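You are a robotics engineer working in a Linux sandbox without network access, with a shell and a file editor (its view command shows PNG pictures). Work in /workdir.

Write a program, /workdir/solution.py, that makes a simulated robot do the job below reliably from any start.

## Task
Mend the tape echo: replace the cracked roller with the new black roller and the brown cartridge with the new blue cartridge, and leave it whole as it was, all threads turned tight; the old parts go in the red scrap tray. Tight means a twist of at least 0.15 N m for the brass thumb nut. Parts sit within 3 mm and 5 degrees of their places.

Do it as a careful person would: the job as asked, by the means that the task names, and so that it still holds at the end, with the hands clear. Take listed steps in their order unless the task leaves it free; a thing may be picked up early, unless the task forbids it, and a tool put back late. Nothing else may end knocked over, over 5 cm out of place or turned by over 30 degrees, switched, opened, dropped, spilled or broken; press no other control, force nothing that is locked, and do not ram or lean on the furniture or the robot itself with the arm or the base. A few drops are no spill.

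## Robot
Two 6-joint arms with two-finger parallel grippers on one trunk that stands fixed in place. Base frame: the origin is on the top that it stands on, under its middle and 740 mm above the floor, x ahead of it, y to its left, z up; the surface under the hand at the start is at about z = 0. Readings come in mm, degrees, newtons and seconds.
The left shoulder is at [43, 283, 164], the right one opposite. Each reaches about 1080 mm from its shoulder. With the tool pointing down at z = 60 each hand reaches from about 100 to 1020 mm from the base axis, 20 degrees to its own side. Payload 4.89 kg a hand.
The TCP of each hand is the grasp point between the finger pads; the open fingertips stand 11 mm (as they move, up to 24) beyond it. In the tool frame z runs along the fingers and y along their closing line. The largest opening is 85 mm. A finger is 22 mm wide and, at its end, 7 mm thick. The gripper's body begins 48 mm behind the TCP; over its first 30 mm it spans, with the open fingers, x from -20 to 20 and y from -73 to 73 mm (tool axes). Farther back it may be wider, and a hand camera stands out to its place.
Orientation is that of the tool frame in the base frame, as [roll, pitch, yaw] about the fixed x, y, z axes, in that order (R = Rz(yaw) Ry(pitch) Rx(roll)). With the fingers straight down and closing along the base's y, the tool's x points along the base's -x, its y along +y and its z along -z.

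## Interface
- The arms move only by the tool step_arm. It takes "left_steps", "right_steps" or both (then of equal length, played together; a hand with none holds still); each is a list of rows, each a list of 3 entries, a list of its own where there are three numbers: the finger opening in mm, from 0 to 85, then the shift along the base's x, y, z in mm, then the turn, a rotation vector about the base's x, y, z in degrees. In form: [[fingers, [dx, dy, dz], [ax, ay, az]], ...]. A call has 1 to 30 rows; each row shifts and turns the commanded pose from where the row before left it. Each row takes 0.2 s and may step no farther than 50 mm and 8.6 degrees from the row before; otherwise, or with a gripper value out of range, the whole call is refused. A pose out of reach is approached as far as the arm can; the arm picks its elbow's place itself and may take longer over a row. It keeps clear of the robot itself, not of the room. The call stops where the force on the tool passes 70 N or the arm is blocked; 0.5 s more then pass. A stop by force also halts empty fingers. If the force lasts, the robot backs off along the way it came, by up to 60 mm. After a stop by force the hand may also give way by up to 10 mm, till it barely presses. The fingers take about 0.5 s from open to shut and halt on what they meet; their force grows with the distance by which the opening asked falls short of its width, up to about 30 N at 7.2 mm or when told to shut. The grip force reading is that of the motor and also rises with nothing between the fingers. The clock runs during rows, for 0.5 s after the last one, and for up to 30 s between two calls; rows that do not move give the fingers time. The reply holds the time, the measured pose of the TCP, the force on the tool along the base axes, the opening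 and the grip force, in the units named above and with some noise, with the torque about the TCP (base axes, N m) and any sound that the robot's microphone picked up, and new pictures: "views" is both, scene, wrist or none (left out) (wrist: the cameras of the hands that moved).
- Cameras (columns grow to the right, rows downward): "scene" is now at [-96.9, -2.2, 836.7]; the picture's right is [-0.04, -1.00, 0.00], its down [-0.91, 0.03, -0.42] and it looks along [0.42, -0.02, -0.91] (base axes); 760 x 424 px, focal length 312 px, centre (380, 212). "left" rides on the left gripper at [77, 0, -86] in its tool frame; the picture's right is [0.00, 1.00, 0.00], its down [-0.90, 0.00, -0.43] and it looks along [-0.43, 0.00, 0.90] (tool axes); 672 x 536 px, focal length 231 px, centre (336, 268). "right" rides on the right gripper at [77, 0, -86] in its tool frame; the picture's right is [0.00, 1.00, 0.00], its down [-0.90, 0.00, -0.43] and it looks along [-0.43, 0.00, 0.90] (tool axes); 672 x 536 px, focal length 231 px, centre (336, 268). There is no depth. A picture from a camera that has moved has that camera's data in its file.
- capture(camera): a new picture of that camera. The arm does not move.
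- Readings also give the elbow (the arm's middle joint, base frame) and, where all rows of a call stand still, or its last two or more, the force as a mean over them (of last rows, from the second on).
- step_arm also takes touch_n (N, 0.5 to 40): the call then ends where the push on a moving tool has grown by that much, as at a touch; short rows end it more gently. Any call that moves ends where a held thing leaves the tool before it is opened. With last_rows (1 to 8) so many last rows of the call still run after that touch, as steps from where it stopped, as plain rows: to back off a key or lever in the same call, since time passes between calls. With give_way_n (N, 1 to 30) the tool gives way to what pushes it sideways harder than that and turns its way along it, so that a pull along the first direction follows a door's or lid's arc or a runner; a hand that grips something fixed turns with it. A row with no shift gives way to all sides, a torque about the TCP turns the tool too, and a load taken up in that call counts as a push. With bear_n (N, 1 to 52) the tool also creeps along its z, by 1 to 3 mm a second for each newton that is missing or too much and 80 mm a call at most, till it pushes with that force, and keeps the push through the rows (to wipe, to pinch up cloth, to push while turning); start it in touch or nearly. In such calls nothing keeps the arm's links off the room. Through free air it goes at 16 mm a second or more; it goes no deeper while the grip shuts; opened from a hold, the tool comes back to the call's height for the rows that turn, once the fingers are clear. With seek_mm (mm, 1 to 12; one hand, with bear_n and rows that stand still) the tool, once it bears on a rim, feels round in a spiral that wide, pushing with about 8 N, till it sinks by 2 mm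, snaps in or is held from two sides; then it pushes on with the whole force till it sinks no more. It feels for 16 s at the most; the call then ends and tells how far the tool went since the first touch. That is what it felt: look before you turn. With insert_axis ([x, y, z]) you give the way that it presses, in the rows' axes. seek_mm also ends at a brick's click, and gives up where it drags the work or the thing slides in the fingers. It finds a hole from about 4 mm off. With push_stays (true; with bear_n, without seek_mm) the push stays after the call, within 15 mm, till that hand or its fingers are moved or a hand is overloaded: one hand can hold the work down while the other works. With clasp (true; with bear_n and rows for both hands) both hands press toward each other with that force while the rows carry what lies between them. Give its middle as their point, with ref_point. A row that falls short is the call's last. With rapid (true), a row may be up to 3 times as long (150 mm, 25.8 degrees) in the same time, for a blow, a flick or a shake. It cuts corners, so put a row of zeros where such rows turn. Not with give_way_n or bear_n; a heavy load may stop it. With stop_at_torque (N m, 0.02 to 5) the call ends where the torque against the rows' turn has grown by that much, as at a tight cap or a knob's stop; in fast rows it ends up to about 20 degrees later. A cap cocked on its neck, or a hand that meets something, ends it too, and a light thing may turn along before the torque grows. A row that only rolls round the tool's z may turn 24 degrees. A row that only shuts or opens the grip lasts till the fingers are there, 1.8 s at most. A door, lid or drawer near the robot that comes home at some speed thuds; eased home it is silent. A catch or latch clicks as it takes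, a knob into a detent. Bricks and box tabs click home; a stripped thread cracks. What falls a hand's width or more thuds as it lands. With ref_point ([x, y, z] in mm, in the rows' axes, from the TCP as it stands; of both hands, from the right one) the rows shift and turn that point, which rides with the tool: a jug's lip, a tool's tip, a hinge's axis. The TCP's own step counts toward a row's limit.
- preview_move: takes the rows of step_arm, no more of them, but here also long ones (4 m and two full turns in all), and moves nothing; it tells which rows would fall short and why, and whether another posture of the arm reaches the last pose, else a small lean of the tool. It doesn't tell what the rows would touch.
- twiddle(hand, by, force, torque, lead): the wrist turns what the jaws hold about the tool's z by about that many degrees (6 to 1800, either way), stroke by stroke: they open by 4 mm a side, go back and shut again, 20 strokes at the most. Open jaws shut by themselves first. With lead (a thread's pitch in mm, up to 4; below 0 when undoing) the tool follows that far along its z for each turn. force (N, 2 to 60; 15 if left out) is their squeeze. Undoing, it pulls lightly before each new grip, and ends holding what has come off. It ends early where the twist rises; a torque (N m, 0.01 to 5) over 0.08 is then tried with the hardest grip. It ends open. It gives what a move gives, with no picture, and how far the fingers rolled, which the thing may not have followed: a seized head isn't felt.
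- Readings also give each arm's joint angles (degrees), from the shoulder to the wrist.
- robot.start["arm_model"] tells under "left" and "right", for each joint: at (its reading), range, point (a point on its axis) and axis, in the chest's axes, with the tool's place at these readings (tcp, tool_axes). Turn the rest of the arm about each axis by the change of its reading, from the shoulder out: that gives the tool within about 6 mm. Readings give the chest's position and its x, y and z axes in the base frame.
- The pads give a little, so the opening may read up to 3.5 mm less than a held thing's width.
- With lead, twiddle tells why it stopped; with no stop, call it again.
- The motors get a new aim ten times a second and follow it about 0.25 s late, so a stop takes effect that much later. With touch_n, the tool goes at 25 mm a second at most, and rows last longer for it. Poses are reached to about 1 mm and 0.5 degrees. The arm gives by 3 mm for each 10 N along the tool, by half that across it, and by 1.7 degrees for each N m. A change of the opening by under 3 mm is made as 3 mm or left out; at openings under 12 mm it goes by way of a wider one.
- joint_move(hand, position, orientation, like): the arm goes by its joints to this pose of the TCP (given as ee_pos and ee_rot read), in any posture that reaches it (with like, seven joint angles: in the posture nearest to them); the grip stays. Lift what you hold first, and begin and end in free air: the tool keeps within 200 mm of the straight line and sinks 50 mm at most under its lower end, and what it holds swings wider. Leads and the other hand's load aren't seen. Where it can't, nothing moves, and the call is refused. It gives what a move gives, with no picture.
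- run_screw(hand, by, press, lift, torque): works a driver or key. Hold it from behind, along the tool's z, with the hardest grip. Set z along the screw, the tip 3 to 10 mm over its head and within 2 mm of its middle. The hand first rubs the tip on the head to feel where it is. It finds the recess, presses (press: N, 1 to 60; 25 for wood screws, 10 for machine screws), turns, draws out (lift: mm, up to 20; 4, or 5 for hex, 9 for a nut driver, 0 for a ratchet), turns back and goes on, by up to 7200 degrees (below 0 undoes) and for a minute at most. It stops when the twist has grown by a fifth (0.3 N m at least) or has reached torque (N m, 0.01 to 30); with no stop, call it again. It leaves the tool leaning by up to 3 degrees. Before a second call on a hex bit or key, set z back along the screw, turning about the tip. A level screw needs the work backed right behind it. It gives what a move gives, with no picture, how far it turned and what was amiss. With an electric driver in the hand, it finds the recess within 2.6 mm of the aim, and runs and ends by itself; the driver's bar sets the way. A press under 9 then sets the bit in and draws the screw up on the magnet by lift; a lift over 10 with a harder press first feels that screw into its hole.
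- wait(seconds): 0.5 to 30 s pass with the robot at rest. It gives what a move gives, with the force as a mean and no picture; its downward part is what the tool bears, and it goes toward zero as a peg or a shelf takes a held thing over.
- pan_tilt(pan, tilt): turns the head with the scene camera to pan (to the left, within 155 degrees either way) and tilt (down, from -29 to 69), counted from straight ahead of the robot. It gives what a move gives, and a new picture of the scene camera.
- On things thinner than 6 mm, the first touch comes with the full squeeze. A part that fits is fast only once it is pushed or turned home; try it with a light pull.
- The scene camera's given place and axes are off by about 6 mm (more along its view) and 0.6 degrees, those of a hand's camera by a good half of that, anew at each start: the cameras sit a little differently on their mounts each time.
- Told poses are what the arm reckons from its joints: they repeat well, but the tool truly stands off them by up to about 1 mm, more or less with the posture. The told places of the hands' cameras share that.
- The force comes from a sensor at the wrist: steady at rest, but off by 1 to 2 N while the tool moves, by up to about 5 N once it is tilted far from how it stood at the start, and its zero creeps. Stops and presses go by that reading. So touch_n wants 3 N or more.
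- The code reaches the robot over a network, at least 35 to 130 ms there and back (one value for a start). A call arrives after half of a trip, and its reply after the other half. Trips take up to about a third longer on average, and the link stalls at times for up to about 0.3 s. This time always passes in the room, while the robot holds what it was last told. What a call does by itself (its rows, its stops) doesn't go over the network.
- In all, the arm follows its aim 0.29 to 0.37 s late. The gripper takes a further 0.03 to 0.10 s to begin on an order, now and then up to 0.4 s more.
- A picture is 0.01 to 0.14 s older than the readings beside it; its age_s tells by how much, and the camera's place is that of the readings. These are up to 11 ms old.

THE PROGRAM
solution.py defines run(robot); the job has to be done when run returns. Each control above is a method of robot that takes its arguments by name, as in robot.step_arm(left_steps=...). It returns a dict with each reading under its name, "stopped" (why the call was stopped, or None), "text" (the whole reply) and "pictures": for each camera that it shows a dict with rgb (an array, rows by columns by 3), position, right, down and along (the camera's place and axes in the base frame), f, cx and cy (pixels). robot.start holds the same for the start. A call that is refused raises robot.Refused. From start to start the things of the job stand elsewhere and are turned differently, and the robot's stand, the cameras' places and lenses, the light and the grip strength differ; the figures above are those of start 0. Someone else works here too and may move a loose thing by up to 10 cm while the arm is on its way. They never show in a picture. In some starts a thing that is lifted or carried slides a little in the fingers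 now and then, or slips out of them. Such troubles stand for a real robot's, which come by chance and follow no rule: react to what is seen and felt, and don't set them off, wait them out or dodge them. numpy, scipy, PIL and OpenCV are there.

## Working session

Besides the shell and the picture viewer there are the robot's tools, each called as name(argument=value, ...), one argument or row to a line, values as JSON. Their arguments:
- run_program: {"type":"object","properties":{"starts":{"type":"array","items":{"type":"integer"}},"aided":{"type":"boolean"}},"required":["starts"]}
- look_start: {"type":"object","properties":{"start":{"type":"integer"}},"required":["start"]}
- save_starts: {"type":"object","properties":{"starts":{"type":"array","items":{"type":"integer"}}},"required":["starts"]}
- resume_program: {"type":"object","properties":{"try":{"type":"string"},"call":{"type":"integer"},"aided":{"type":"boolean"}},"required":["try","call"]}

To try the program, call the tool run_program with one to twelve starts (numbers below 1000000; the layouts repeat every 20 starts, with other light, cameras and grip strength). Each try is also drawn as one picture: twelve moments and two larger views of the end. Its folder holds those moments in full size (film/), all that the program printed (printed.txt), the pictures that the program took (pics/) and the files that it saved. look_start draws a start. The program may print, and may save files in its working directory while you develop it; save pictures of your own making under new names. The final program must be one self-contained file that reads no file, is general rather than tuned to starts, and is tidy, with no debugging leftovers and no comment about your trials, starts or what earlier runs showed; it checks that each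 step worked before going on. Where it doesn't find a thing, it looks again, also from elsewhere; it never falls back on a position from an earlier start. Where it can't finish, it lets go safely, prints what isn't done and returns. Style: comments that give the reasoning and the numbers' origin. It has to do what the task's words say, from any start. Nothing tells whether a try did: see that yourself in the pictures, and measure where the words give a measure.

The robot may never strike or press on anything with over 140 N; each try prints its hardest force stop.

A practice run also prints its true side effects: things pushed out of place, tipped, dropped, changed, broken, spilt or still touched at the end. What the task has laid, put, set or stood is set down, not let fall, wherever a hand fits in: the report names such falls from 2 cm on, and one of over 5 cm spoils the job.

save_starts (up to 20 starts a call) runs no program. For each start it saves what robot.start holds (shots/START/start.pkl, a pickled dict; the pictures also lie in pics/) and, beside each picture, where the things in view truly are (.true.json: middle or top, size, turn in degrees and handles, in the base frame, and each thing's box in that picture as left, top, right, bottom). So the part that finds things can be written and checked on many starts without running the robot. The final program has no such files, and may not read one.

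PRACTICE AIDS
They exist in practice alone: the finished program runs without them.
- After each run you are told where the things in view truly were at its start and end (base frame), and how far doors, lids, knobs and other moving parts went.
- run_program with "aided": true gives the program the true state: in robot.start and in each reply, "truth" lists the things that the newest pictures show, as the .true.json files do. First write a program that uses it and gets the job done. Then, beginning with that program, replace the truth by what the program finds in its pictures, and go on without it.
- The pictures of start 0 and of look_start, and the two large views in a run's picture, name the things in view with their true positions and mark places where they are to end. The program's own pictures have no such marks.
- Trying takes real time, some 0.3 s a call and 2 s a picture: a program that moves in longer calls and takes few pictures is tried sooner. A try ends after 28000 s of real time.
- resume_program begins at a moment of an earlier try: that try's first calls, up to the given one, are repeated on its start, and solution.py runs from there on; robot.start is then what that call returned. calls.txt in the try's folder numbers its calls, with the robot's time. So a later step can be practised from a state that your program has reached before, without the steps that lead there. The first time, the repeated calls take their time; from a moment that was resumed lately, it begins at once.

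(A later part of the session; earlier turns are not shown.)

```bash
cd /workdir; cat src/a_geom.py src/b_fit.py src/c_models.py
```

```text
import contextlib
import functools
import itertools

import cv2
import numpy as np
from numpy.linalg import inv, norm
from scipy.spatial.transform import Rotation


# ---------------------------------------------------------------------------------------------
# Frames and boxes. A pose is a 4 x 4 matrix in mm; a solid is (pose, [[low corner, high corner]]).
# ---------------------------------------------------------------------------------------------

X, Y, Z = np.eye(3)
ORIGIN = np.zeros(3)


def shift(x=0., y=0., z=0.):
    pose = np.eye(4)
    pose[:3, 3] = x, y, z
    return pose


def turn(axis, degrees):
    pose = np.eye(4)
    pose[:3, :3] = Rotation.from_rotvec(np.asarray(axis, float) * degrees, degrees=True).as_matrix()
    return pose


def twist(six):
    """Pose from a shift (mm) and a rotation vector (degrees)."""
    return shift(*six[:3]) @ turn(six[3:], 1)


def untwist(pose):
    return np.r_[pose[:3, 3], Rotation.from_matrix(pose[:3, :3]).as_rotvec(degrees=True)]


def carry(pose, points):
    return np.asarray(points, float) @ pose[:3, :3].T + pose[:3, 3]


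def unit(v):
    return v / np.maximum(norm(v, axis=-1, keepdims=True), 1e-9)


def angle(a, b):
    return np.degrees(np.arccos(np.clip(unit(a) @ unit(b), -1, 1)))


def wrap(degrees, period=360):
    return (degrees + period / 2) % period - period / 2


def heading(pose):
    return np.degrees(np.arctan2(pose[1, 0], pose[0, 0]))


def standing(point, yaw=0.):
    return shift(*point) @ turn(Z, yaw)


def tilt(pose):
    return angle(pose[:3, 2], Z)


def raised(pose, by):
    return shift(z=by) @ pose


def tipped(axis):
    """The least rotation that takes z to this axis."""
    hinge = np.cross(Z, axis)
    return turn(unit(hinge) if norm(hinge) > 1e-6 else X, angle(Z, axis))


def boxes(*rows):
    """Boxes from rows of (x from, x to, y from, y to, z from, z to)."""
    return np.sort(np.array(rows, float).reshape(-1, 3, 2)).transpose(0, 2, 1)


def hull_points(shape, pitch):
    """Points all over the faces of these boxes, at most pitch apart."""
    found = []
    for low, high in shape:
        lines = [np.linspace(a, b, int(np.ceil((b - a) / pitch)) + 1) for a, b in zip(low, high)]
        grid = np.stack(np.meshgrid(*lines), -1).reshape(-1, 3)
        found.append(grid[((grid == low) | (grid == high)).any(1)])
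    return np.vstack(found)


def clearance(points, solids):
    """Least distance from the points to the solids; below 0 inside one."""
    least = np.inf
    for pose, shape in solids:
        local = carry(inv(pose), points)[:, None]
        out = np.maximum(shape[:, 0] - local, local - shape[:, 1])
        least = min(least, (norm(np.maximum(out, 0), axis=2) + np.minimum(out.max(2), 0)).min())
    return least


def hidden(points, eye, solids):
    """Which points have a solid between them and the eye."""
    blocked = np.zeros(len(points), bool)
    for pose, shape in solids:
        start = (eye - pose[:3, 3]) @ pose[:3, :3]
        pace = 1 / (pose[:3, :3].T @ (points - eye).T + 1e-9)
        a, b = (pace * (shape[:, side, :, None] - start[:, None]) for side in (0, 1))
        enter, leave = np.minimum(a, b).max(1), np.maximum(a, b).min(1)
        blocked |= ((enter < leave) & (enter < 0.99) & (enter > 0)).any(0)
    return blocked


# ---------------------------------------------------------------------------------------------
# The hand
# ---------------------------------------------------------------------------------------------

DOWN = turn(Y, 180)  # fingers down, closing along y, the camera on the robot's side
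CAMERA = np.array([77., 0, -86])


def fingertip(opening):
    """How far the tips stand beyond the TCP: they swing on 57 mm links, 11 mm out when open."""
    return np.sqrt(57.15 ** 2 - (opening / 2 - 5.3) ** 2) - 32.4


def hand_shape(opening):
    """Pads, knuckles, links, palm, body and camera in the tool frame, as measured from the side."""
    tip, pad = fingertip(opening), opening / 2
    rows = [(-20, 20, -42, 42, -95, -48), (-38, 38, -38, 38, -200, -95), (38, 97, -21, 21, -122, -78)]
    for s in (1, -1):
        rows += [(-11, 11, s * pad, s * (pad + 8), tip - 20, tip),
                 (-11, 11, s * pad, s * (pad + 13), tip - 42, tip - 20),
                 (-14, 14, s * (pad - 2), s * (pad + 31), tip - 58, tip - 42),
                 (-20, 20, s * 10, s * min(pad + 44, 74), -90, tip - 55)]
    return boxes(*rows)


@functools.cache
def hand_points(*openings):
    return np.vstack([hull_points(hand_shape(opening), 7) for opening in openings])


# ---------------------------------------------------------------------------------------------
# Pictures, and fitting a model's edges to them
# ---------------------------------------------------------------------------------------------

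# An edge sample is a row: point (3), tangent (3), outward direction (3), kind, half width.
# ANY is a step of any colour, DARK and LIGHT say how the inside looks, STRIPE is a thin dark line.
ANY, DARK, LIGHT, STRIPE = range(4)
EDGE_SEEN = 0.07  # contrast across 2 px that stands clear of the grain of wood and sensor


def samples(points, tangent, outward, kind, half_width=0.):
    rows = np.empty((len(points), 11))
    rows[:, :3], rows[:, 3:6], rows[:, 6:9], rows[:, 9:] = points, tangent, outward, (kind, half_width)
    return rows


def segment(a, b, outward, kind, pitch, half_width=0.):
    a, b = np.array(a, float), np.array(b, float)
    count = max(2, int(norm(b - a) / pitch))
    at = (np.arange(count)[:, None] + 0.5) / count
    return samples(a + at * (b - a), unit(b - a), outward, kind, half_width)


def circle(centre, radius, kind, count, half_width=0.):
    at = (np.arange(count) + 0.5) * 2 * np.pi / count
    out = np.c_[np.cos(at), np.sin(at), 0 * at]
    return samples(centre + radius * out, np.cross(Z, out), out, kind, half_width)


def rectangle(centre, half_x, half_y, kind, pitch, corner=0.):
    sides = []
    for out, along, depth, half in ((X, Y, half_x, half_y), (Y, X, half_y, half_x)):
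        for s in (1, -1):
            middle, reach = centre + s * depth * out, (half - corner) * along
            sides.append(segment(middle - reach, middle + reach, s * out, kind, pitch))
    return np.vstack(sides)


def cylinder(eye, centre, radius, height, kind, count, crease=False):
    """The outline of an upright cylinder as seen from the eye; with crease, all the near face's rim."""
    to_eye, found = eye - centre, []
    for s in (1, -1):
        rim = circle(centre + s * height / 2 * Z, radius, kind, count)
        side_seen = rim[:, 6:9] @ to_eye > radius
        face_seen = s * to_eye[2] > height / 2
        found.append(rim[(side_seen != face_seen) | (face_seen and crease)])
    distance = norm(to_eye[:2])
    if distance > 1.5 * radius:
        for s in (1, -1):
            out = turn(Z, s * np.degrees(np.arccos(radius / distance)))[:3, :2] @ unit(to_eye[:2])
            middle = centre + radius * out
            found.append(segment(middle - 0.4 * height * Z, middle + 0.4 * height * Z, out, kind, 2.5))
    return np.vstack(found)


def block(eye, centre, half, kind, pitch, fillet=0.):
    """The outline of a box with rounded edges as seen from the eye."""
    to_eye, axes, half, found = eye - centre, np.eye(3), np.array(half, float), [np.empty((0, 11))]
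    for i, j, k in ((0, 1, 2), (1, 2, 0), (2, 0, 1)):
        for s, t in itertools.product((1, -1), repeat=2):
            if (s * to_eye[i] > half[i]) == (t * to_eye[j] > half[j]):
                continue
            core = centre + s * (half[i] - fillet) * axes[i] + t * (half[j] - fillet) * axes[j]
            out = unit(np.cross(axes[k], eye - core))
            out *= np.sign(s * out[i] + t * out[j])
            reach = (half[k] - fillet - 1) * axes[k]
            found.append(segment(core + fillet * out - reach, core + fillet * out + reach, out, kind, pitch))
    return np.vstack(found)


class View:
    """One picture, with the camera's place and the solids that stand in its way."""

    def __init__(self, picture, mount, blockers=()):
        self.rgb = cv2.GaussianBlur(picture['rgb'].astype(np.float32), (0, 0), 0.6)
        self.f, self.centre = picture['f'], np.array([picture['cx'], picture['cy']]) - 0.5
        self.told = shift(*picture['position'])
        axes = np.array([picture[k] for k in ('right', 'down', 'along')]).T
        self.told[:3, :3] = Rotation.from_matrix(axes).as_matrix()
        self.pose = self.told @ mount
        self.blockers, self.masks = list(blockers), {}

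    @property
    def eye(self):
        return self.pose[:3, 3]

    def tint(self):
        """Logarithms of red over green, of green over blue and of the brightness, then shade and oddness.

        A camera's gain and colour cast only add a constant to these.
        """
        level = np.log(self.rgb + 6)
        tint = np.dstack([-np.diff(level, axis=2), level.mean(2)])
        coarse = np.clip((tint + (2, 2, -2)) * 60, 0, 255).astype(np.uint8)
        against = cv2.medianBlur(coarse, 91) / np.float32(60) - coarse / np.float32(60)
        return np.dstack([tint, against[..., 2], norm(against[..., :2], axis=2)])

    def edges_near(self, reach):
        """For 12 bearings of a normal, how strong an edge lies within reach (px), against the local average."""
        level = cv2.blur(self.rgb.mean(2), (9, 9)) + 25
        slopes = [cv2.Sobel(self.rgb, cv2.CV_32F, *order) / 4 for order in ((1, 0), (0, 1))]
        maps, kernel = [], np.ones((2 * int(reach) + 1,) * 2)
        for cos, sin, _ in circle(ORIGIN, 1, ANY, 24)[:12, :3]:
            across, along = (norm(a * slopes[0] + b * slopes[1], axis=2) for a, b in ((cos, sin), (-sin, cos)))
            strength = np.clip((across - 1.5 * along) / level / (2.5 * EDGE_SEEN), 0, 1).astype(np.float32)
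            strength = cv2.blur(cv2.dilate(strength, kernel), kernel.shape)
            maps.append(strength - 0.7 * cv2.blur(strength, (61, 61)))
        return np.array(maps)

    def project(self, points):
        local = carry(inv(self.pose), points)
        return self.centre + self.f * local[..., :2] / np.maximum(local[..., 2:], 1e-3)

    def ray(self, pixel):
        return self.pose[:3, :3] @ unit(np.r_[(np.asarray(pixel) - self.centre) / self.f, 1])

    def at_height(self, pixel, z):
        way = self.ray(pixel)
        return self.eye + way * (z - self.eye[2]) / min(way[2], -1e-3)

    def sees(self, points, solids=(), border=3):
        pixels = self.project(points)
        inside = ((pixels > border) & (pixels < np.array(self.rgb.shape[1::-1]) - 1 - border)).all(1)
        return inside & ~hidden(points, self.eye, self.blockers + list(solids))

    def pick(self, layer, pixels):
        pixels = np.clip(pixels, -9, 9999).astype(np.float32)
        return cv2.remap(layer, pixels[..., 0], pixels[..., 1], cv2.INTER_LINEAR)

    def find_edges(self, pixels, normals, kinds, half_widths, reach):
        """Offset along each normal (px) and contrast of the best edge of its kind within reach."""
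        gap = np.clip(np.round(2 * half_widths), 2, 8).astype(int)[:, None]
        last = int(2 * reach) + 1
        at = np.arange(-last - 10, last + 11) / 2
        along = normals[:, ::-1] * (1, -1)
        lines = pixels[:, None] + at[:, None] * normals[:, None]
        profile = sum(self.pick(self.rgb, lines + k * along[:, None]) for k in (-1, 0, 1)) / 3
        step = (profile[:, 4:] - profile[:, :-4]) / (profile[:, 6:-6].mean((1, 2), keepdims=True) + 25)
        rise, rows, at = step.mean(2), np.arange(len(step))[:, None], at[10:-10]
        index = np.arange(len(at)) + 8
        contrast = np.choose(kinds[:, None].astype(int), [
            norm(step[:, index], axis=2) / np.sqrt(3), rise[:, index], -rise[:, index],
            np.minimum(rise[rows, index + gap], -rise[rows, index - gap])
            + (rise[rows, index + gap] - rise[rows, index - gap]) / 2])
        middle, before, after = contrast[:, 1:-1], contrast[:, :-2], contrast[:, 2:]
        peaks = np.where((middle >= before) & (middle >= after), np.maximum(middle, 0), 0)
        best = (rows[:, 0], (np.sqrt(peaks) * np.exp(-(at[1:-1] / reach) ** 2 / 2)).argmax(1))
        bend = np.minimum(before[best] + after[best] - 2 * middle[best], -1e-6)
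        return at[1:-1][best[1]] + np.clip((before[best] - after[best]) / bend, -1, 1) / 4, peaks[best]


def match(view, model, pose, reach, solids=()):
    """Pair the model's visible edge samples with the picture's edges.

    Returns the samples, their offsets (px), contrasts, and how each offset answers a small shift
    of its point in the camera's axes.
    """
    rows = model(carry(inv(pose), view.eye))
    rows = rows[view.sees(carry(pose, rows[:, :3]), solids)]
    if not len(rows):
        return rows, np.zeros(0), np.zeros(0), np.zeros((0, 3))
    to_camera = inv(view.pose) @ pose
    points, rotation = carry(to_camera, rows[:, :3]), to_camera[:3, :3]
    across = np.cross(points, rows[:, 3:6] @ rotation.T)
    outward = (across * (rows[:, 6:9] @ rotation.T)).sum(1, keepdims=True)
    across *= np.where(outward < 0, -1, 1) / np.maximum(norm(across[:, :2], axis=1, keepdims=True), 1e-9)
    gain = across * view.f / points[:, 2:]
    half_widths = rows[:, 10] * (gain * (rows[:, 6:9] @ rotation.T)).sum(1)
    pixels = view.centre + view.f * points[:, :2] / points[:, 2:]
    return (rows, *view.find_edges(pixels, across[:, :2], rows[:, 9], half_widths, reach), gain)


def fit(views, model, pose, slack, reaches=(6, 4, 3, 2, 2, 1.5), solids=(), mount_slack=None):
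    """Move the pose till the model's edges lie on those of the pictures (robust Gauss-Newton).

    slack is how far the pose may be off: mm along, then degrees about its own axes. With
    mount_slack the camera's seat on the hand is fitted too, and the views are corrected by it.
    Returns the pose and the share of the model's visible edges that were found where it puts them.
    """
    first, seat = pose, np.eye(4)
    stiffness = 1 / np.r_[slack, mount_slack or [1e-4] * 6] ** 2
    for reach in reaches:
        normal, pull = np.diag(stiffness), -stiffness * np.r_[untwist(inv(first) @ pose), untwist(seat)]
        for view in views:
            rows, offset, contrast, gain = match(view, model, pose, reach, solids)
            to_camera = inv(view.pose) @ pose
            own = gain @ to_camera[:3, :3]
            slope = np.c_[own, np.radians(np.cross(rows[:, :3], own)),
                          -gain, -np.radians(np.cross(carry(to_camera, rows[:, :3]), gain))]
            weight = np.clip(contrast / EDGE_SEEN - 0.5, 0, 1) / (1 + (offset / (0.4 * reach)) ** 2)
            normal, pull = normal + slope.T * weight @ slope, pull + slope.T * weight @ offset
        step = np.linalg.solve(normal, pull)
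        pose, seat = pose @ twist(step[:6]), seat @ twist(step[6:])
        for view in views if mount_slack else ():
            view.pose = view.pose @ twist(step[6:])
    return pose, support(views, model, pose, solids)


def sweep(views, model, middle, attitudes, pitch):
    """For each attitude, the pose on a grid round the middle where most of the model's edges meet some edge.

    Coarser than a fit, but it reaches five grid steps each way. The best poses come first.
    """
    grid = np.array(list(itertools.product(pitch * np.arange(-5, 6), repeat=3)))
    maps, found = [view.edges_near(0.6 * pitch * view.f / norm(view.eye - middle)) for view in views], []
    for pose in (shift(*middle) @ attitude for attitude in attitudes):
        scores = []
        for view, edges in zip(views, maps):
            rows = model(carry(inv(pose), view.eye))[::2]
            points = carry(pose, rows[:, :3])
            run, fall = (view.project(carry(pose, rows[:, :3] + rows[:, 3:6])) - view.project(points)).T
            bearing = (np.degrees(np.arctan2(run, -fall)) // 15).astype(int) % 12
            x, y = np.clip(view.project(points + grid[:, None]), 0, np.array(edges.shape[:0:-1]) - 1).astype(int).T
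            scores.append(edges[bearing[:, None], y, x])
        total = np.vstack(scores).sum(0) / np.sqrt(sum(map(len, scores)) + 1)
        found.append((total.max(), shift(*grid[total.argmax()]) @ pose))
    return [pose for _, pose in sorted(found, key=lambda pair: -pair[0])]


def support(views, model, pose, solids=()):
    found = np.concatenate([np.clip(contrast / EDGE_SEEN - 0.5, 0, 1) * np.exp(-(offset / 1.1) ** 4)
                            for _, offset, contrast, _ in (match(v, model, pose, 2, solids) for v in views)])
    return found.sum() / max(len(found), 20)


# ---------------------------------------------------------------------------------------------
# The tape echo. Its frame lies on the table under its middle: x to the back, y to the left.
# All measures (mm) were taken from calibrated pictures of the device and its parts.
# ---------------------------------------------------------------------------------------------

DECK = 80.
CONTROLS = [np.array([-54.9, y, DECK]) for y in (0, -45, -90)]
ECHO = boxes((-90, 90, -135, 135, 0, DECK), (-65, -45, -100, 10, DECK, 92),  # body, controls
             (25, 31, 82, 88, DECK, 130), (25, 31, -88, -82, DECK, 130),  # studs
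             (9, 13, -40, -36, DECK, 105), (24, 30, -41, -35, DECK, 96),  # roller post, capstan
             (51, 63, -66, -10, DECK, 96),  # tape heads
             *[(28 + s * 34, 28 + s * 36.5, 3.6, 60.4, DECK, 88) for s in (1, -1)],  # cartridge brackets
             *[(28 + s * 12, 28 + s * 34, y, y + 2.6, DECK, 88) for s in (1, -1) for y in (3.6, 57.8)])
TRAY_FLOOR = 4.
TRAY = boxes((-60, 60, -75, 75, 0, TRAY_FLOOR), *[(s * 56, s * 60, -75, 75, 0, 25) for s in (1, -1)],
             *[(-60, 60, s * 71, s * 75, 0, 25) for s in (1, -1)])
BOARD = boxes((-50, 50, -75, 75, 0, 8))
# The leaflet is an A3 sheet that leans back by 30 degrees; its frame lies at the middle of its foot.
LEAFLET = boxes(*[(x, 195, -210, 210, 0, min(265, (x + 20) * np.sqrt(3))) for x in range(0, 160, 20)])
LEAFLET_FACE = turn(Y, -60)


def deck_edges(eye):
    """What is printed or fixed on the deck and shows with the cover on or off."""
    found = [rectangle(DECK * Z, 82, 126.8, LIGHT, 5, 4)]
    for place in CONTROLS:
        found += [circle(place, 13.3, STRIPE, 32, 0.3), cylinder(eye, place + 2.6 * Z, 9.25, 8, DARK, 24)]
    return np.vstack(found)


def tray_edges(eye):
    """The foot of the walls that face the eye, and the rim of the others."""
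    rim, foot = (rectangle(z * Z, 58.3, 73.4, ANY, 6, 8) for z in (24.8, 3))
    facing = ((eye - rim[:, :3]) * rim[:, 6:9]).sum(1) > 0.1 * eye[2]
    return np.vstack([rim[~facing], foot[facing]])


def board_edges(eye):
    return rectangle(8 * Z, 50, 75, LIGHT, 6, 3)


def leaflet_edges(eye):
    """The sheet's outline, the lines between its panels and the frame in the last one."""
    found = [rectangle(159 * X, 149, 210, ANY, 12), rectangle(np.array([73, -149, 0]), 32, 45, DARK, 12),
             segment((148, -200, 0), (148, 200, 0), X, ANY, 12)]
    return np.vstack(found + [segment((20, y, 0), (278, y, 0), Y, STRIPE, 12, 1.) for y in (-100, 0, 100)])


def placed(model, pose):
    """A model's edges in the frame in which it has this pose."""
    def edges(eye):
        rows = model(carry(inv(pose), eye))
        rows[:, :9] = (rows[:, :9].reshape(-1, 3) @ pose[:3, :3].T).reshape(-1, 9)
        rows[:, :3] += pose[:3, 3]
        return rows
    return edges


def joined(*models):
    return lambda eye: np.vstack([model(eye) for model in models])


# ---------------------------------------------------------------------------------------------
# The loose parts. A part's frame lies where the pads pinch it, with the echo's axes when seated.
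# ---------------------------------------------------------------------------------------------


def nut_edges(eye):
    """A knurled wheel with a bore, and a hub underneath."""
    found = [cylinder(eye, ORIGIN, 12.9, 9.1, ANY, 40, crease=True)]
    if eye[2] > 30:
        found.append(circle(4.55 * Z, 2.6, ANY, 10))
    if eye[2] < -30:
        found.append(circle(-8.15 * Z, 2.6, ANY, 10))
    return np.vstack(found)


def cap_edges(eye):
    return cylinder(eye, ORIGIN, 8, 10, ANY, 32, crease=True)


def roller_edges(eye, is_black):
    """A tyre round a brass bush. The perished one is tan, and no darker than the table."""
    found = [cylinder(eye, ORIGIN, 12.3, 13, DARK if is_black else ANY, 40, crease=not is_black)]
    if abs(eye[2]) > 30:
        found.append(circle(6.5 * np.sign(eye[2]) * Z, 6.2, ANY, 16))
    return np.vstack(found)


def cartridge_edges(eye):
    """A rounded box with two labels and a reel on top."""
    found = [block(eye, ORIGIN, (33.2, 25.5, 10), ANY, 3, 4.6)]
    if eye[2] > 30:
        found += [rectangle(np.array([x, 0, 10]), 2.8, 19.1, LIGHT, 4, 0.8) for x in (-25.7, 25.7)]
        found.append(circle(10 * Z, 15.4, DARK, 24))
    return np.vstack(found)


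def cover_marks(eye):
    """The cover's mushroom knob and the eight slots in its lid."""
    found = [cylinder(eye, ORIGIN, 10.7, 9.8, DARK, 32)]
    for y in (-52, -44, -36, -28, 28, 36, 44, 52):
        found += [segment((-27, y, -11.5), (27, y, -11.5), Y, STRIPE, 4, 1.),
                  samples(np.array([[-29.9, y, -11.5], [29.9, y, -11.5]]), Y, [-X, X], DARK)]
    return np.vstack(found)


def cover_edges(eye):
    outline = block(eye, -29.4 * Z, (50, 100, 18), ANY, 8)
    return np.vstack([outline, cover_marks(eye)]) if eye[2] > 10 else outline


# A paint tells a part's pixels by their tint against the table's wood (see View.tint), by their
# shade (how much darker they are than what lies round them) and by how odd their hue is there.
def brass(red, yellow, light, shade, odd):
    glaring = (yellow < -0.33) & (light > 0.25)
    return ((yellow > 0.45) & (red < 0.25)) | glaring


def scarlet(red, yellow, light, shade, odd):
    return (red > 0.35) & (yellow < 0.2)


def blue(red, yellow, light, shade, odd):
    return (yellow < -0.42) & (red < -0.3) & (light < 0.3)


def black(red, yellow, light, shade, odd):
    return (light < -0.45) & (shade > 0.45) & (red + yellow < -0.05)


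def brown(red, yellow, light, shade, odd):
    return ((shade > 0.18) | (odd > 0.14)) & (red > -0.1) & (red < 0.28) & (yellow > -0.1) & (yellow < 0.3)


def wood(red, yellow, light, shade, odd):
    return (abs(red) < 0.13) & (abs(yellow) < 0.15) & (light > -0.9)


def tan(*tint):
    return brown(*tint) | wood(*tint)


def bush(red, yellow, light, shade, odd):
    """The brass in a roller's bore: it lies in shade, so it is duller than a nut."""
    return brass(red, yellow, light, shade, odd) | ((yellow - red > 0.2) & (odd > 0.16))


class Kind:
    """What all parts of one make have in common."""

    def __init__(self, edges, paint, shape, width, depth, is_round=True, two_sided=False):
        self.edges, self.paint, self.shape = edges, paint, boxes(*shape)
        # The paints by which it is spotted, and how wide their patches are. Tan is much like the table.
        self.marks = [(bush, 12), (brown, width)] if paint is tan else [(paint, width)]
        self.width = width  # between the pads
        self.depth = depth  # how far below the part's origin the fingertips go
        self.sides = (0, 3, -3, 7, -7) + (16, -16) * (width > 40)  # how far off their middle the pads can take it
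        self.is_round, self.two_sided = is_round, two_sided
        self.foot = -self.shape[:, 0, 2].min()
        self.points = hull_points(self.shape, 12)
        if is_round:
            flat = self.points[:, :2]
            flat[:] = unit(flat) * abs(flat).max(1, keepdims=True)

    def attitudes(self):
        """Ways to lie, level or propped up, from which an edge fit reaches any other."""
        axes, tilts = ((Y,), (30, 60, 90, 145)) if self.is_round else ((X, Y), (25, 55, 90, 145))
        faces = [turn(axis, by) for axis in axes for by in tilts]
        turned = [turn(Z, yaw) @ face for face in faces for yaw in range(0, 360, 15)]
        spins = (0,) if self.is_round else range(0, 180, 10)
        return [turn(Z, spin) @ turn(Y, flip) for spin in spins for flip in (0, 180)] + turned

    def grip(self, spin=0., pitch=0., depth=None, side=0.):
        """The tool's pose in the part's frame; without pitch it comes straight from above."""
        reach = fingertip(self.span(spin)) - (self.depth if depth is None else depth)
        return turn(Z, spin) @ turn(Y, pitch) @ shift(side, 0, reach) @ DOWN

    def span(self, spin):
        """The width between the pads; only a cartridge is wider one way than the other."""
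        return 2 * self.shape[0, 1, 0] if abs(wrap(spin, 180)) > 45 else self.width


NUT = Kind(nut_edges, brass, [(-13, 13, -13, 13, -4.6, 4.6), (-6, 6, -6, 6, -8.15, 0)], 26, 5.8)
CAP = Kind(cap_edges, scarlet, [(-8, 8, -8, 8, -5, 5.5)], 16, 3.8)
ROLLERS = [Kind(functools.partial(roller_edges, is_black=paint is black), paint,
                [(-12.3, 12.3, -12.3, 12.3, -6.5, 6.5)], 24, 4.8, two_sided=True) for paint in (tan, black)]
CARTRIDGES = [Kind(cartridge_edges, paint, [(-33, 33, -25, 25, -10, 10)], 50, 3, is_round=False)
              for paint in (brown, blue)]
COVER = Kind(cover_edges, black, [(-10.7, 10.7, -10.7, 10.7, -5, 5), (-50, 50, -100, 100, -47.4, -11.4)],
             21, 8.5, is_round=False)


class Part:
    """One loose part: its place on the echo, and where it was last seen (None if unknown)."""

    def __init__(self, name, kind, seat):
        self.name, self.kind, self.seat, self.pose = name, kind, shift(*seat), None
        self.fell = False  # if so, it is set down afresh even where it has landed well
```

```bash
cd /workdir; cat src/m_arm.py src/n_hand.py
```

```text
# ---------------------------------------------------------------------------------------------
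# An arm: where it can go, and moving it
# ---------------------------------------------------------------------------------------------

class Setback(Exception):
    """A step did not work out; it may be tried again."""


class OutOfReach(Setback):
    """The arm would not get there, and has not moved."""


class Lost(Setback):
    """A part was looked for everywhere and not found."""


def lean_and_yaw(tool):
    """Split a tool's orientation into its lean from straight down (rotation vector) and its yaw."""
    lean = tipped(-tool[:3, 2])
    return untwist(lean)[3:], heading(inv(lean) @ tool @ inv(DOWN))


class Arm:
    LINK_RADIUS = 58  # of the wrist's housings and the forearm
    WRIST_ROLL = 165  # of the 175 degrees that the last joint has either way

    def __init__(self, robot, side):
        self.robot, self.side, self.reply = robot, side, robot.start
        model, chest = robot.start['arm_model'][side], shift(*robot.start['chest position'])
        chest[:3, :3] = np.array(robot.start['chest axes']).T
        self.driven = [i for i, axis in enumerate(model['axis']) if norm(axis) > 0.5]
        self.axes = unit(np.array(model['axis'])[self.driven] @ chest[:3, :3].T)
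        self.pivots = carry(chest, model['point'])[self.driven]
        self.rest, self.limits = np.array(model['at'])[self.driven], np.array(model['range'])[self.driven]
        self.rest_tool = shift(*model['tcp'])
        self.rest_tool[:3, :3] = Rotation.from_matrix(np.array(model['tool_axes']).T).as_matrix()
        self.rest_tool = chest @ self.rest_tool
        self.base = self.pivots[0] * (1, 1, 0)
        self.aim, self.grip = self.pose, 85.
        self.mount = np.eye(4)  # how the camera truly sits, against its told place
        self.heard = ''  # all sounds so far

    def read(self, name):
        return np.array(self.reply[f'{self.side}_{name}'], float)

    @property
    def pose(self):
        pose = shift(*self.read('ee_pos'))
        pose[:3, :3] = Rotation.from_euler('xyz', self.read('ee_rot'), degrees=True).as_matrix()
        return pose

    @property
    def joints(self):
        return self.read('joint angles')[self.driven]

    def radius(self, point):
        return norm((point - self.base)[..., :2], axis=-1)

    def forward(self, joints):
        """The tool's pose and the joints' pivots and axes at these angles."""
        turns = Rotation.from_rotvec(self.axes * (joints - self.rest)[:, None], degrees=True).as_matrix()
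        chain, pivots, axes = np.eye(4), [], []
        for rotation, pivot, axis in zip(turns, self.pivots, self.axes):
            pivots.append(carry(chain, pivot))
            axes.append(chain[:3, :3] @ axis)
            link = shift(*(pivot - rotation @ pivot))
            link[:3, :3] = rotation
            chain = chain @ link
        return chain @ self.rest_tool, np.array(pivots), np.array(axes)

    def solve(self, tool):
        """Joint angles for a tool pose, in the posture that the arm started in, or None."""
        joints = self.rest.copy()
        here, there = (pose[:3, 3] - self.base for pose in (self.rest_tool, tool))
        swing = np.degrees(np.arctan2(np.cross(here, there)[2], here[:2] @ there[:2]))
        joints[0] += swing * self.axes[0, 2]
        joints[5] += wrap(lean_and_yaw(tool)[1] - lean_and_yaw(self.forward(joints)[0])[1]) * self.axes[5, 2]
        for _ in range(25):
            pose, pivots, axes = self.forward(joints)
            error = np.r_[tool[:3, 3] - pose[:3, 3], untwist(tool @ inv(pose))[3:]]
            if norm(error) < 0.3:
                joints[5] = wrap(joints[5])
                inside = ((joints > self.limits[:, 0] + 5) & (joints < self.limits[:, 1] - 5)).all()
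                straight_wrist = abs(np.sin(np.radians(joints[4]))) < 0.3
                return joints if inside and not straight_wrist and abs(joints[5]) < self.WRIST_ROLL else None
            slope = np.c_[np.radians(np.cross(axes, pose[:3, 3] - pivots)), axes].T
            step = np.linalg.solve(slope.T @ slope + 1e-3 * np.eye(6), slope.T @ error)
            joints += step / max(1, abs(step).max() / 25)
        return None

    def posture(self, tool):
        """As solve, but None also where the hand or the wrist would come too near the arm's own base."""
        if self.radius(tool[:3, 3]) < 170 or self.radius(carry(tool, -220 * Z)) < 250:
            return None
        return self.solve(tool)

    def link_points(self, joints):
        """Points along the middle of the forearm and the wrist."""
        tool, pivots, _ = self.forward(joints)
        wrist = pivots[5] - 100 * tool[:3, 2]
        chain = [pivots[2], pivots[3], pivots[4], wrist, pivots[5] - 30 * tool[:3, 2]]
        return np.vstack([np.linspace(a, b, int(norm(b - a) / 30) + 2) for a, b in zip(chain, chain[1:])])

    def line(self, start, end, pace, turn_pace=8., berth=260.):
        """Poses from start to end, pace mm apart at most.

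        The yaw goes the way round that keeps the last joint inside its range, and the path bends
        round the arm's own base at the distance berth.
        """
        (lean_a, yaw_a), (lean_b, yaw_b) = lean_and_yaw(start), lean_and_yaw(end)
        yaw = wrap(yaw_b - yaw_a)
        if abs(yaw) > 1 or norm(end[:3, 3] - start[:3, 3]) > 60:
            first, last = self.joints if start is self.aim else self.solve(start), self.solve(end)
            if first is not None and last is not None:
                needed = (last[5] - first[5]) * self.axes[5, 2] + (last[0] - first[0]) * self.axes[0, 2]
                yaw += 360 * round((needed - yaw) / 360)
        count = int(max(1, np.ceil(norm(end[:3, 3] - start[:3, 3]) / pace),
                        np.ceil((abs(yaw) + norm(lean_b - lean_a)) / turn_pace)))
        nearest = min(berth, self.radius(start[:3, 3]), self.radius(end[:3, 3]))
        poses = []
        for t in np.arange(1, count + 1) / count:
            point = start[:3, 3] + t * (end[:3, 3] - start[:3, 3])
            point[:2] += (point - self.base)[:2] * max(0, nearest / self.radius(point) - 1)
            poses.append(shift(*point) @ turn(lean_a + t * (lean_b - lean_a), 1) @ turn(Z, yaw_a + t * yaw) @ DOWN)
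        return poses

    def rows(self, poses, grips=None):
        """Rows through these poses, and the aim after them.

        The robot keeps one decimal of each step, so every step is rounded here and the next one
        makes up for it.
        """
        aim, rows = self.aim.copy(), []
        for pose, grip in zip(poses, grips or itertools.repeat(self.grip)):
            step = np.round(pose[:3, 3] - aim[:3, 3], 1)
            spin = np.round(untwist(pose @ inv(aim))[3:], 1)
            aim[:3, 3] += step
            aim[:3, :3] = turn(spin, 1)[:3, :3] @ aim[:3, :3]
            rows.append([float(grip), step.tolist(), spin.tolist()])
        return rows, aim

    def can_follow(self, poses):
        """Ask the robot whether the arm gets through these poses without meeting itself."""
        poses = poses[::-1][::len(poses) // 30 + 1][::-1]
        try:
            text = self.robot.preview_move(**{f'{self.side}_steps': self.rows(poses)[0]})['text']
        except self.robot.Refused:
            return False
        return 'fall short' not in text

    def run(self, poses, grips=None, **options):
        """Follow the poses, one a row. Returns why the robot stopped, or None."""
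        for i in range(0, len(poses), 30):
            rows, aim = self.rows(poses[i:i + 30], grips and grips[i:i + 30])
            try:
                self.reply = self.robot.step_arm(**{f'{self.side}_steps': rows}, **options)
            except self.robot.Refused as refusal:
                raise Setback(str(refusal)) from refusal
            self.aim, self.grip = aim, rows[-1][0]
            self.heard += ''.join(line for line in self.reply['text'].splitlines() if line.startswith('heard'))
            short = 'out of reach' in self.reply['text']
            if self.reply['stopped'] or short or 'bear_n' in options:
                self.aim = self.pose
            if self.reply['stopped'] or short:
                return self.reply['stopped'] or 'out of reach'
        return None

    def follow(self, poses, grips=None):
        """Follow poses through free air; any stop is a setback."""
        stopped = self.run(poses, grips)
        if stopped:
            raise Setback(stopped)
        # In free air the tool rests within 1 mm and 0.5 degrees of its aim; beyond that my reckoning is off.
        off = untwist(inv(self.aim) @ self.pose)
        if (norm(off[:3]) > 1.2 or norm(off[3:5]) > 0.5) and norm(self.read('contact_force')) < 3:
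            self.aim = self.pose

    def go(self, goal, pace=40.):
        self.follow(self.line(self.aim, goal, pace) + [goal])

    def swing_to(self, bearing, radius):
        """Swing the whole arm round its base, at its height, to this bearing and radius."""
        start, out = self.aim, (self.aim[:3, 3] - self.base) * (1, 1, 0)
        swing, stretch = bearing - np.degrees(np.arctan2(out[1], out[0])), (radius - norm(out)) * unit(out)
        self.follow([standing(self.base, share * swing) @ shift(*(share * stretch - self.base)) @ start
                     for share in np.arange(1, 46) / 45])

    def fingers(self, opening):
        self.run([self.aim] * 3, [opening] * 3)
        return float(self.read('width'))

    def twiddle(self, **options):
        self.reply = self.robot.twiddle(hand=self.side, **options)
        self.aim, self.grip = self.pose, min(85., round(float(self.read('width'))))
        return self.reply['text']

    def look(self):
        picture = self.robot.capture(camera=self.side)['pictures'][self.side]
        return View(picture, self.mount, [(self.pose, hand_shape(self.read('width')))])


# ---------------------------------------------------------------------------------------------
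# The working hand: getting about, finding a part, taking it and setting it down
# ---------------------------------------------------------------------------------------------

class Hand:
    HOVER = 40  # mm back along the tool from where it grips
    OVER = 30  # mm above where it sets a part down
    # Places from which the hand's camera sees all that the arm can reach: from high up, and nearer.
    HIGH = (430, 400, 500, 0), (430, 120, 500, 0), (350, -100, 490, -50)
    LOW = (400, 560, 300, 30), (450, 330, 300, 0), (280, 200, 300, 0), (420, 0, 300, 0), (220, -120, 300, -90), (
        380, -260, 300, -45)

    def __init__(self, robot):
        self.arm, self.idle, self.bench = Arm(robot, 'left'), Arm(robot, 'right'), Bench()
        self.held = None  # the part between the fingers
        self.hold = np.eye(4)  # its pose in the tool frame
        self.apparent_hold = None  # the same as one picture gave it, with that picture's bias
        self.misses = []  # tool poses at which a grasp has failed in this step

    # ----- getting about

    def bulk(self, opening=None):
        """Points all over the hand and what it holds, in the tool frame."""
        points = hull_points(hand_shape(self.arm.read('width') if opening is None else opening), 11)
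        return np.vstack([points, carry(self.hold, self.held.kind.points)]) if self.held else points

    def ceiling(self):
        """A map of the height that is safe to pass at.

        A load goes low, so that it would not fall far; the empty hand keeps well clear. Both pass
        over what someone may have moved by up to 100 mm: a part (21 mm high), or the parked cover.
        """
        heights, cover = cv2.dilate(self.bench.heights(self.held), disc(18)), self.bench.cover
        if cover is not self.held and cover.pose is not None and cover.pose[2, 3] < DECK:
            heights = np.maximum(heights, cv2.dilate(height_map([(cover.pose, COVER.shape)]), disc(100)) - 5)
        return np.maximum(heights, 20) + (12 if self.held else 22)

    @staticmethod
    def rise_needed(tool, bulk, ceiling):
        points = carry(tool, bulk)
        return (ceiling[cell_of(points)] - points[:, 2]).max()

    def cleared(self, tool):
        return raised(tool, max(0, self.rise_needed(tool, self.bulk(85), self.ceiling())))

    def route(self, goal, opening=None):
        """Poses that take the tool up, over all that is in the way, and down to the goal."""
        start, ceiling = self.arm.aim, self.ceiling() + (0 if self.held else 8)
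        bulk = np.vstack([self.bulk(), self.bulk(opening)])
        berth = 340 if self.held is self.bench.cover else 260
        poses = np.array([start] + self.arm.line(start, goal, 10, 4, berth))
        if self.held:
            poses[:, 2, 3] = min(start[2, 3], goal[2, 3])
        lowest = poses[:, 2, 3] + [max(0, self.rise_needed(pose, bulk, ceiling)) for pose in poses]
        lowest[0] = max(lowest[0], start[2, 3])
        # Ramps in place of steps, as the arm lags and would cut corners.
        steps = [untwist(inv(a) @ b)[3:] for a, b in zip(poses, poses[1:])]
        along = np.r_[0, np.cumsum(norm(np.diff(poses[:, :2, 3], axis=0), axis=1) + norm(steps, axis=1))]
        poses[:, 2, 3] = (lowest - 1.5 * abs(along - along[:, None])).max(1)
        pace = 28 if self.held else 45
        path = self.arm.line(start, poses[0], pace) + [poses[0]] if poses[0, 2, 3] > start[2, 3] + 1 else [poses[0]]
        for pose, following in zip(poses[1:], poses[2:]):
            step = untwist(inv(path[-1]) @ following)
            if norm(step[:3]) > pace or norm(step[3:]) > 8.3:
                path.append(pose)
        path += [poses[-1]] * 2
        if abs(poses[-1, 2, 3] - goal[2, 3]) > 0.1:
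            path += self.arm.line(poses[-1], goal, pace) + [goal]
        return path

    def travel(self, goal, opening=None):
        """Go to the goal. The fingers change their opening only once they have risen clear."""
        path = self.route(goal, opening)
        if not self.arm.can_follow(path):
            raise OutOfReach('the arm cannot get there')
        rising = sum(norm(pose[:2, 3] - path[0][:2, 3]) < 0.5 for pose in path[:len(path) // 2])
        later = self.arm.grip if opening is None else opening
        self.arm.follow(path, [self.arm.grip] * rising + [later] * (len(path) - rising))

    def can_get_to(self, tool, by_way_of, opening=None):
        path = self.route(by_way_of, opening)
        return self.arm.can_follow(path) and self.arm.can_follow(path + [tool])

    def has_room(self, tool, openings, part, margin):
        """Whether the hand and the arm fit in at this pose, with the part itself left out.

        Above the fingers the hand's shape is known less well, so there the margin is 7 mm wider.
        A margin below 0 lets the fingers brush things, cloth included.
        """
        local = hand_points(*np.round(openings))
        points, solids = carry(tool, local), self.bench.solids(part)
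        tips, body = local[:, 2] > 5, local[:, 2] < -30
< truncated lines 296-369 >
...              return False
            likeness, pose = self.bench.identify(views, part, guess)
            note('inspect', part.name, likeness, pose)
            if likeness < LIKELY:
                return False
            off = norm(pose[:3, 3] - guess[:3, 3])
            if (likeness > CERTAIN and off < 30) or (again and off < 3):
                part.pose = pose
                if pose[2, 3] > DECK:
                    self.check_echo(views, part)
                return True
            guess = pose
        return False

    def check_echo(self, views, measured):
        """The echo may slide a little when it is worked on; seated parts go with it, save one just measured."""
        bench = self.bench
        slack = [3, 3, 0.01, 0.01, 0.01, 1]
        echo, found = fit(views, deck_edges, bench.echo, slack, (8, 6, 4, 3, 2, 1.5), bench.loose())
        note('echo', 'echo', found, echo, untwist(inv(bench.echo) @ echo))
        if found > 0.5:
            for part in bench.parts:
                if part is not measured and part.pose is not None and bench.offset(part)[0] < 4:
                    part.pose = echo @ inv(bench.echo) @ part.pose
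            bench.echo = echo

    def overview(self, places):
        """Pictures from these places (x, y, z, yaw), each raised as far as is needed."""
        tools = [self.cleared(standing(place[:3], place[3]) @ DOWN) for place in places]
        return [view for tool in tools for view in self.look_from(tool)]

    def search(self, part, views, near):
        return any(self.inspect(part, shift(*point)) for point in self.bench.suspects(views, part, near[:3, 3])[:7])

    def locate(self, part):
        """Find a part: where it was last, else wherever its paint shows from higher up."""
        last = part.pose
        if last is not None and self.inspect(part, last):
            return
        for places in (self.HIGH, self.LOW):
            if self.search(part, self.overview(places), self.bench.echo if last is None else last):
                return
        raise Lost(f'the {part.name} is not to be seen')

    def confirm(self, part):
        """Refine a part's place from one more picture. Returns False if it should show there and does not."""
        view = self.look()
        if view.sees(carry(part.pose, part.kind.points), self.bench.solids(part)).mean() < 0.5:
            return True
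        likeness, pose = self.bench.refit([view], part, part.pose, [2, 2, 0.05, 0.1, 0.1, 2], (3, 2, 1.5))
        note('confirm', part.name, likeness, pose)
        if likeness > 0.5:
            part.pose = pose
        return likeness > 0.4

    # ----- taking a part

    def missed_twice(self, tool):
        """Whether two grasps much like this one have failed; the jaws are the same either way round."""
        return 1 < sum(norm((miss - tool)[:3, 3]) < 12 and angle(miss[:3, 2], tool[:3, 2]) < 12
                       and abs(wrap(angle(miss[:3, 1], tool[:3, 1]), 180)) < 25 for miss in self.misses)

    def grip_at(self, part, grip, width, margin=0.8):
        """This grip with its width and the opening on the way there, if the hand can get to it; else None."""
        tool = part.pose @ grip
        hover = tool @ shift(z=-self.HOVER)
        for opening in () if self.missed_twice(tool) else (width + 14, width + 9):
            if self.has_room(tool, (width, opening), part, margin):
                fits = self.has_room(hover, (opening,), part, margin + 2) and self.can_get_to(tool, hover, opening)
                return (grip, width, opening) if fits else None
        return None

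    def working_grip(self, part):
        """A grip from straight above on a part that stands upright, or None."""
        if tilt(part.pose) > 5:
            return None
        kind, yaw = part.kind, heading(part.pose)
        wanted = heading(self.bench.echo) - yaw if kind.is_round else 0 if abs(yaw) < 90 else 180
        spins = sorted(range(-180, 180, 15 if kind.is_round else 180), key=abs)
        for spin, shallower in itertools.product(spins, (0, 1, 2)):
            found = self.grip_at(part, kind.grip(wanted + spin, depth=kind.depth - shallower), kind.width)
            if found:
                return found
        return None

    @staticmethod
    def righting_grips(part):
        """Grips, with their widths, that bring a part nearer to upright when it is set down; the best first.

        The hand may lean by 50 degrees to take and by 30 to set down, so a part on its side needs
        one such move and one that lies upside down needs two. Where room is short, the pads take
        it off their middle or less deep, but always past its own middle, or it would squirt out.
        """
        kind, options = part.kind, []
        spins = range(0, 360, 15 if kind.is_round or kind is COVER else 90)
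        for spin, pitch in itertools.product(spins, range(-180, 180, 10)):
            tool = part.pose @ kind.grip(spin, pitch)
            lean, askew = angle(tool[:3, 2], -Z), abs(90 - angle(tool[:3, 1], Z))
            if lean < 52:
                cost = lean + askew + abs(pitch) + 3 * max(0, abs(pitch) - 30) + 0.05 * abs(lean_and_yaw(tool)[1])
                options.append((cost, spin, pitch))
        ways = [(cost + 10 * (kind.depth - depth) + 100 * abs(side) / kind.width, spin, pitch, depth, side)
                for cost, spin, pitch in sorted(options)[:240]
                for depth in np.linspace(kind.depth, 1.5, 3) for side in kind.sides]
        return [(kind.grip(*way), kind.span(way[0])) for _, *way in sorted(ways)]

    @staticmethod
    def freeing_grips(part):
        """Pinches from all sides, the narrowest first, to get a part away from what it has rolled against."""
        ways = []
        for yaw, lean in itertools.product(range(-180, 180, 15), range(-45, 46, 15)):
            frame = inv(part.pose) @ standing(part.pose[:3, 3], yaw) @ turn(Y, lean)
            across = carry(inv(frame), part.kind.points)[:, 1]
            width = np.ptp(across)
            for depth, side in itertools.product((4, 2), part.kind.sides if width < 70 else ()):
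                grip = frame @ shift(side, across.min() + width / 2, fingertip(width) - depth) @ DOWN
                ways.append((width + abs(side) - depth + 0.1 * abs(lean) + 0.01 * abs(yaw), grip, width))
        return [way[1:] for way in sorted(ways, key=lambda way: way[0])]

    def moving_grip(self, part):
        """A grip by which a part that lies badly can be moved, or None."""
        for margin, grips in itertools.product((0.8, -1.5), (self.righting_grips(part), self.freeing_grips(part))):
            for grip, width in grips:
                found = self.grip_at(part, grip, width, margin)
                if found:
                    return found
        return None

    def grasp(self, part, grip, width, opening):
        """Close the fingers on a part, looking at it twice more on the way."""
        self.travel(part.pose @ grip @ shift(z=-self.HOVER), opening)
        if not self.confirm(part):
            raise Setback(f'the {part.name} has moved')
        self.misses.append(part.pose @ grip)
        self.arm.go(part.pose @ grip @ shift(z=-self.HOVER + 8))
        short = self.feel(part.pose @ grip, 6, 2)
        if short > 3.5:
            raise Setback(f'the fingers met something above the {part.name}')
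        if short > 0.9:
            self.arm.go(self.arm.pose @ shift(z=-1.5))
        self.confirm(part)
        self.close_on(part, width)
        self.misses.pop()

    def pinch(self, part, width):
        if not -4.5 < self.arm.fingers(0) - width < 3.5:
            self.arm.fingers(min(85, width + 14))
            raise Setback(f'the fingers missed the {part.name}')

    def close_on(self, part, width):
        """Take hold. The pads centre the part and square it up; its frame is spun to face the hand."""
        self.pinch(part, width)
        hold = inv(self.arm.pose) @ part.pose
        spin = heading(inv(hold) @ inv(DOWN)) if tilt(part.pose) < 60 else 0
        hold = hold @ turn(Z, spin if part.kind.is_round else 180 * round(spin / 180))
        hold[1, 3] = 0
        self.held, self.hold = part, hold
        self.apparent_hold = self.see_hold(self.look(), hold)

    def is_holding(self):
        return self.held is not None and self.arm.grip == 0 and self.arm.read('width') > 5

    def draw(self, distance, force=25.):
        """Lift the held part slowly along its own axis, off whatever it sits on or in."""
        axis = (self.arm.aim @ self.hold)[:3, 2] if tilt(self.arm.aim @ self.hold) < 5 else Z
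        if self.feel(shift(*distance * axis) @ self.arm.aim, force) > 4:
            raise Setback(f'the {self.held.name} is stuck')

    def see_hold(self, view, hold):
        """How the held part looks to sit, or None.

        It can slide along the pads and swivel between them, though the cap's blunt outline does not
        show a swivel. The cover can also spin on its round knob.
        """
        kind, tool, results = self.held.kind, self.arm.pose, []
        swivel = 0.5 if kind is CAP else 8
        slack = [1.5, 0.5, 3, 0.5, swivel, 3 if kind is COVER else 0.3]
        moves = [np.eye(4), shift(z=3), shift(z=7), turn(Y, -1.5 * swivel), turn(Y, 1.5 * swivel)]
        for move in moves + [turn(Z, spin) for spin in (-3, 3, -6, 6, -10, 10) if kind is COVER]:
            guess = tool @ shift(*hold[:3, 3]) @ move @ shift(*-hold[:3, 3]) @ hold
            results.append(fit([view], kind.edges, guess, slack, (4, 3, 2, 2, 1.5, 1.5), self.bench.solids(self.held)))
        pose, found = max(results, key=lambda result: result[1] + 0.05 * (result is results[0]))
        note('hold', self.held.name, found, pose, untwist(inv(tool @ self.hold) @ pose))
        return inv(tool) @ pose if found > 0.4 else None

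    def check_hold(self, view):
        """Correct the hold if it has clearly changed since the grasp.

        One picture is good to about 1 mm across its line of sight, and tells little along it.
        """
        before = self.hold if self.apparent_hold is None else self.apparent_hold
        now = self.see_hold(view, before)
        if now is not None:
            slide = norm(np.cross((now - before)[:3, 3], unit(CAMERA)))
            swivel = np.radians(norm(untwist(inv(before) @ now)[3:])) * self.held.kind.shape[:, 1, 0].max()
            if max(slide, swivel) > 1.1:
                self.hold, self.apparent_hold = now @ inv(before) @ self.hold, now

    # ----- setting a part down

    def landing(self, empty, level, margin):
        """The tool's pose that sets the held part down near by, on empty cells with a margin round it."""
        part, here = self.held, self.arm.pose @ self.hold
        room = cv2.distanceTransform(empty.astype(np.uint8), cv2.DIST_L2, 5) * CELL
        lean = -untwist(tipped((DOWN @ self.hold)[:3, 2]))[4]  # toward upright, with the fingers kept level
        attitude = turn(Y, np.clip(lean, -30, 30)) @ DOWN
        attitude = shift(*-(attitude @ self.hold)[:3, 3] * (1, 1, 0)) @ attitude
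        attitude = raised(attitude, level - carry(attitude, self.bulk())[:, 2].min())
        footprint = np.unique(np.round(carry(attitude @ self.hold, part.kind.points) * (1, 1, 0) / CELL), axis=0) * CELL
        width, now = round(float(self.arm.read('width'))), lean_and_yaw(self.arm.aim)[1]
        places = CELLS[::2, ::2][room[::2, ::2] > margin + part.kind.width / 2]
        options = []
        for yaw in range(-180, 180, 15):
            free = room[cell_of(places[:, None] + carry(turn(Z, yaw), footprint))].min(1)
            cost = norm((places - here[:3, 3])[:, :2], axis=1) + 0.4 * abs(wrap(yaw - now)) + 0.4 * abs(yaw)
            cost -= 3 * np.minimum(free, 2 * margin)
            options += [(c, yaw, tuple(place)) for c, place in zip(cost[free > margin], places[free > margin])]
        for _, yaw, place in sorted(options)[:3000:3]:
            tool = standing(place, yaw) @ attitude
            if (clearance(carry(tool, hand_points(width, width + 14)), self.bench.loose(part)) > 4
                    and self.has_room(raised(tool, 5), (width + 16,), part, 3)
                    and self.can_get_to(tool, raised(tool, self.OVER))):
                return tool
        return None

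    def lower(self, tool):
        """Lower the held part till it is felt to stand. Returns by how much that came too early."""
        self.travel(raised(tool, self.OVER))
        self.arm.go(raised(tool, 16))
        return self.feel(raised(tool, -6), 4, 9) - 6

    def let_go(self):
        part = self.held
        part.pose = self.arm.pose @ self.hold
        self.held = None
        self.arm.fingers(min(85, round(float(self.arm.read('width'))) + 12))
        self.arm.go(self.arm.aim @ shift(z=-self.HOVER), pace=15)

    def parking_place(self, shunned):
        """The tool's pose that sets the held part on the bare table, with room for the fingers round it.

        It goes neither close to an arm's base, nor so far out that the arm could not rise over it.
        If there is space, it also keeps the hand's half width from the echo's sides.
        """
        bench, radius = self.bench, self.arm.radius(CELLS)
        heights = bench.heights(self.held)
        empty = bench.bare & (heights == 0) & (CELLS[..., 0] > 130) & ~shunned
        empty &= (radius > 225) & (radius < 790) & (norm(CELLS - self.arm.base * (1, -1, 1), axis=2) > 225)
        for margin, berth in ((14, 0), (6, 0)) if self.held.kind is COVER else ((28, 40), (28, 0), (16, 0)):
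            tool = self.landing(empty & (cv2.dilate(heights, disc(berth)) < DECK - 5), 0, margin)
            if tool is not None:
                return tool
        raise Setback(f'there is no room for the {self.held.name}')

    def park(self):
        """Set the held part down on the table.

        An early touch means that something unseen lies there; if it comes elsewhere too, the part
        has only slid down in the fingers.
        """
        shunned = np.zeros(CELLS.shape[:2], bool)
        for allowed in (4.5, 12, 12):
            tool = self.parking_place(shunned)
            if self.lower(tool) < allowed:
                return self.let_go()
            shunned |= norm((CELLS - (tool @ self.hold)[:3, 3])[..., :2], axis=2) < 40
            self.draw(10)
        raise Setback(f'something is in the way of the {self.held.name}')

    def take(self, part):
        """Get a part that has just been located into the working grip; if it lies badly, move it first."""
        for _ in range(5):
            grip = self.working_grip(part)
            if grip:
                return self.grasp(part, *grip)
            grip = self.moving_grip(part)
            if not grip:
                self.misses.clear()
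                raise Setback(f'the fingers cannot get at the {part.name}')
            self.grasp(part, *grip)
            self.draw(15)
            self.park()
            self.locate(part)
        raise Setback(f'the {part.name} does not stay upright')
```

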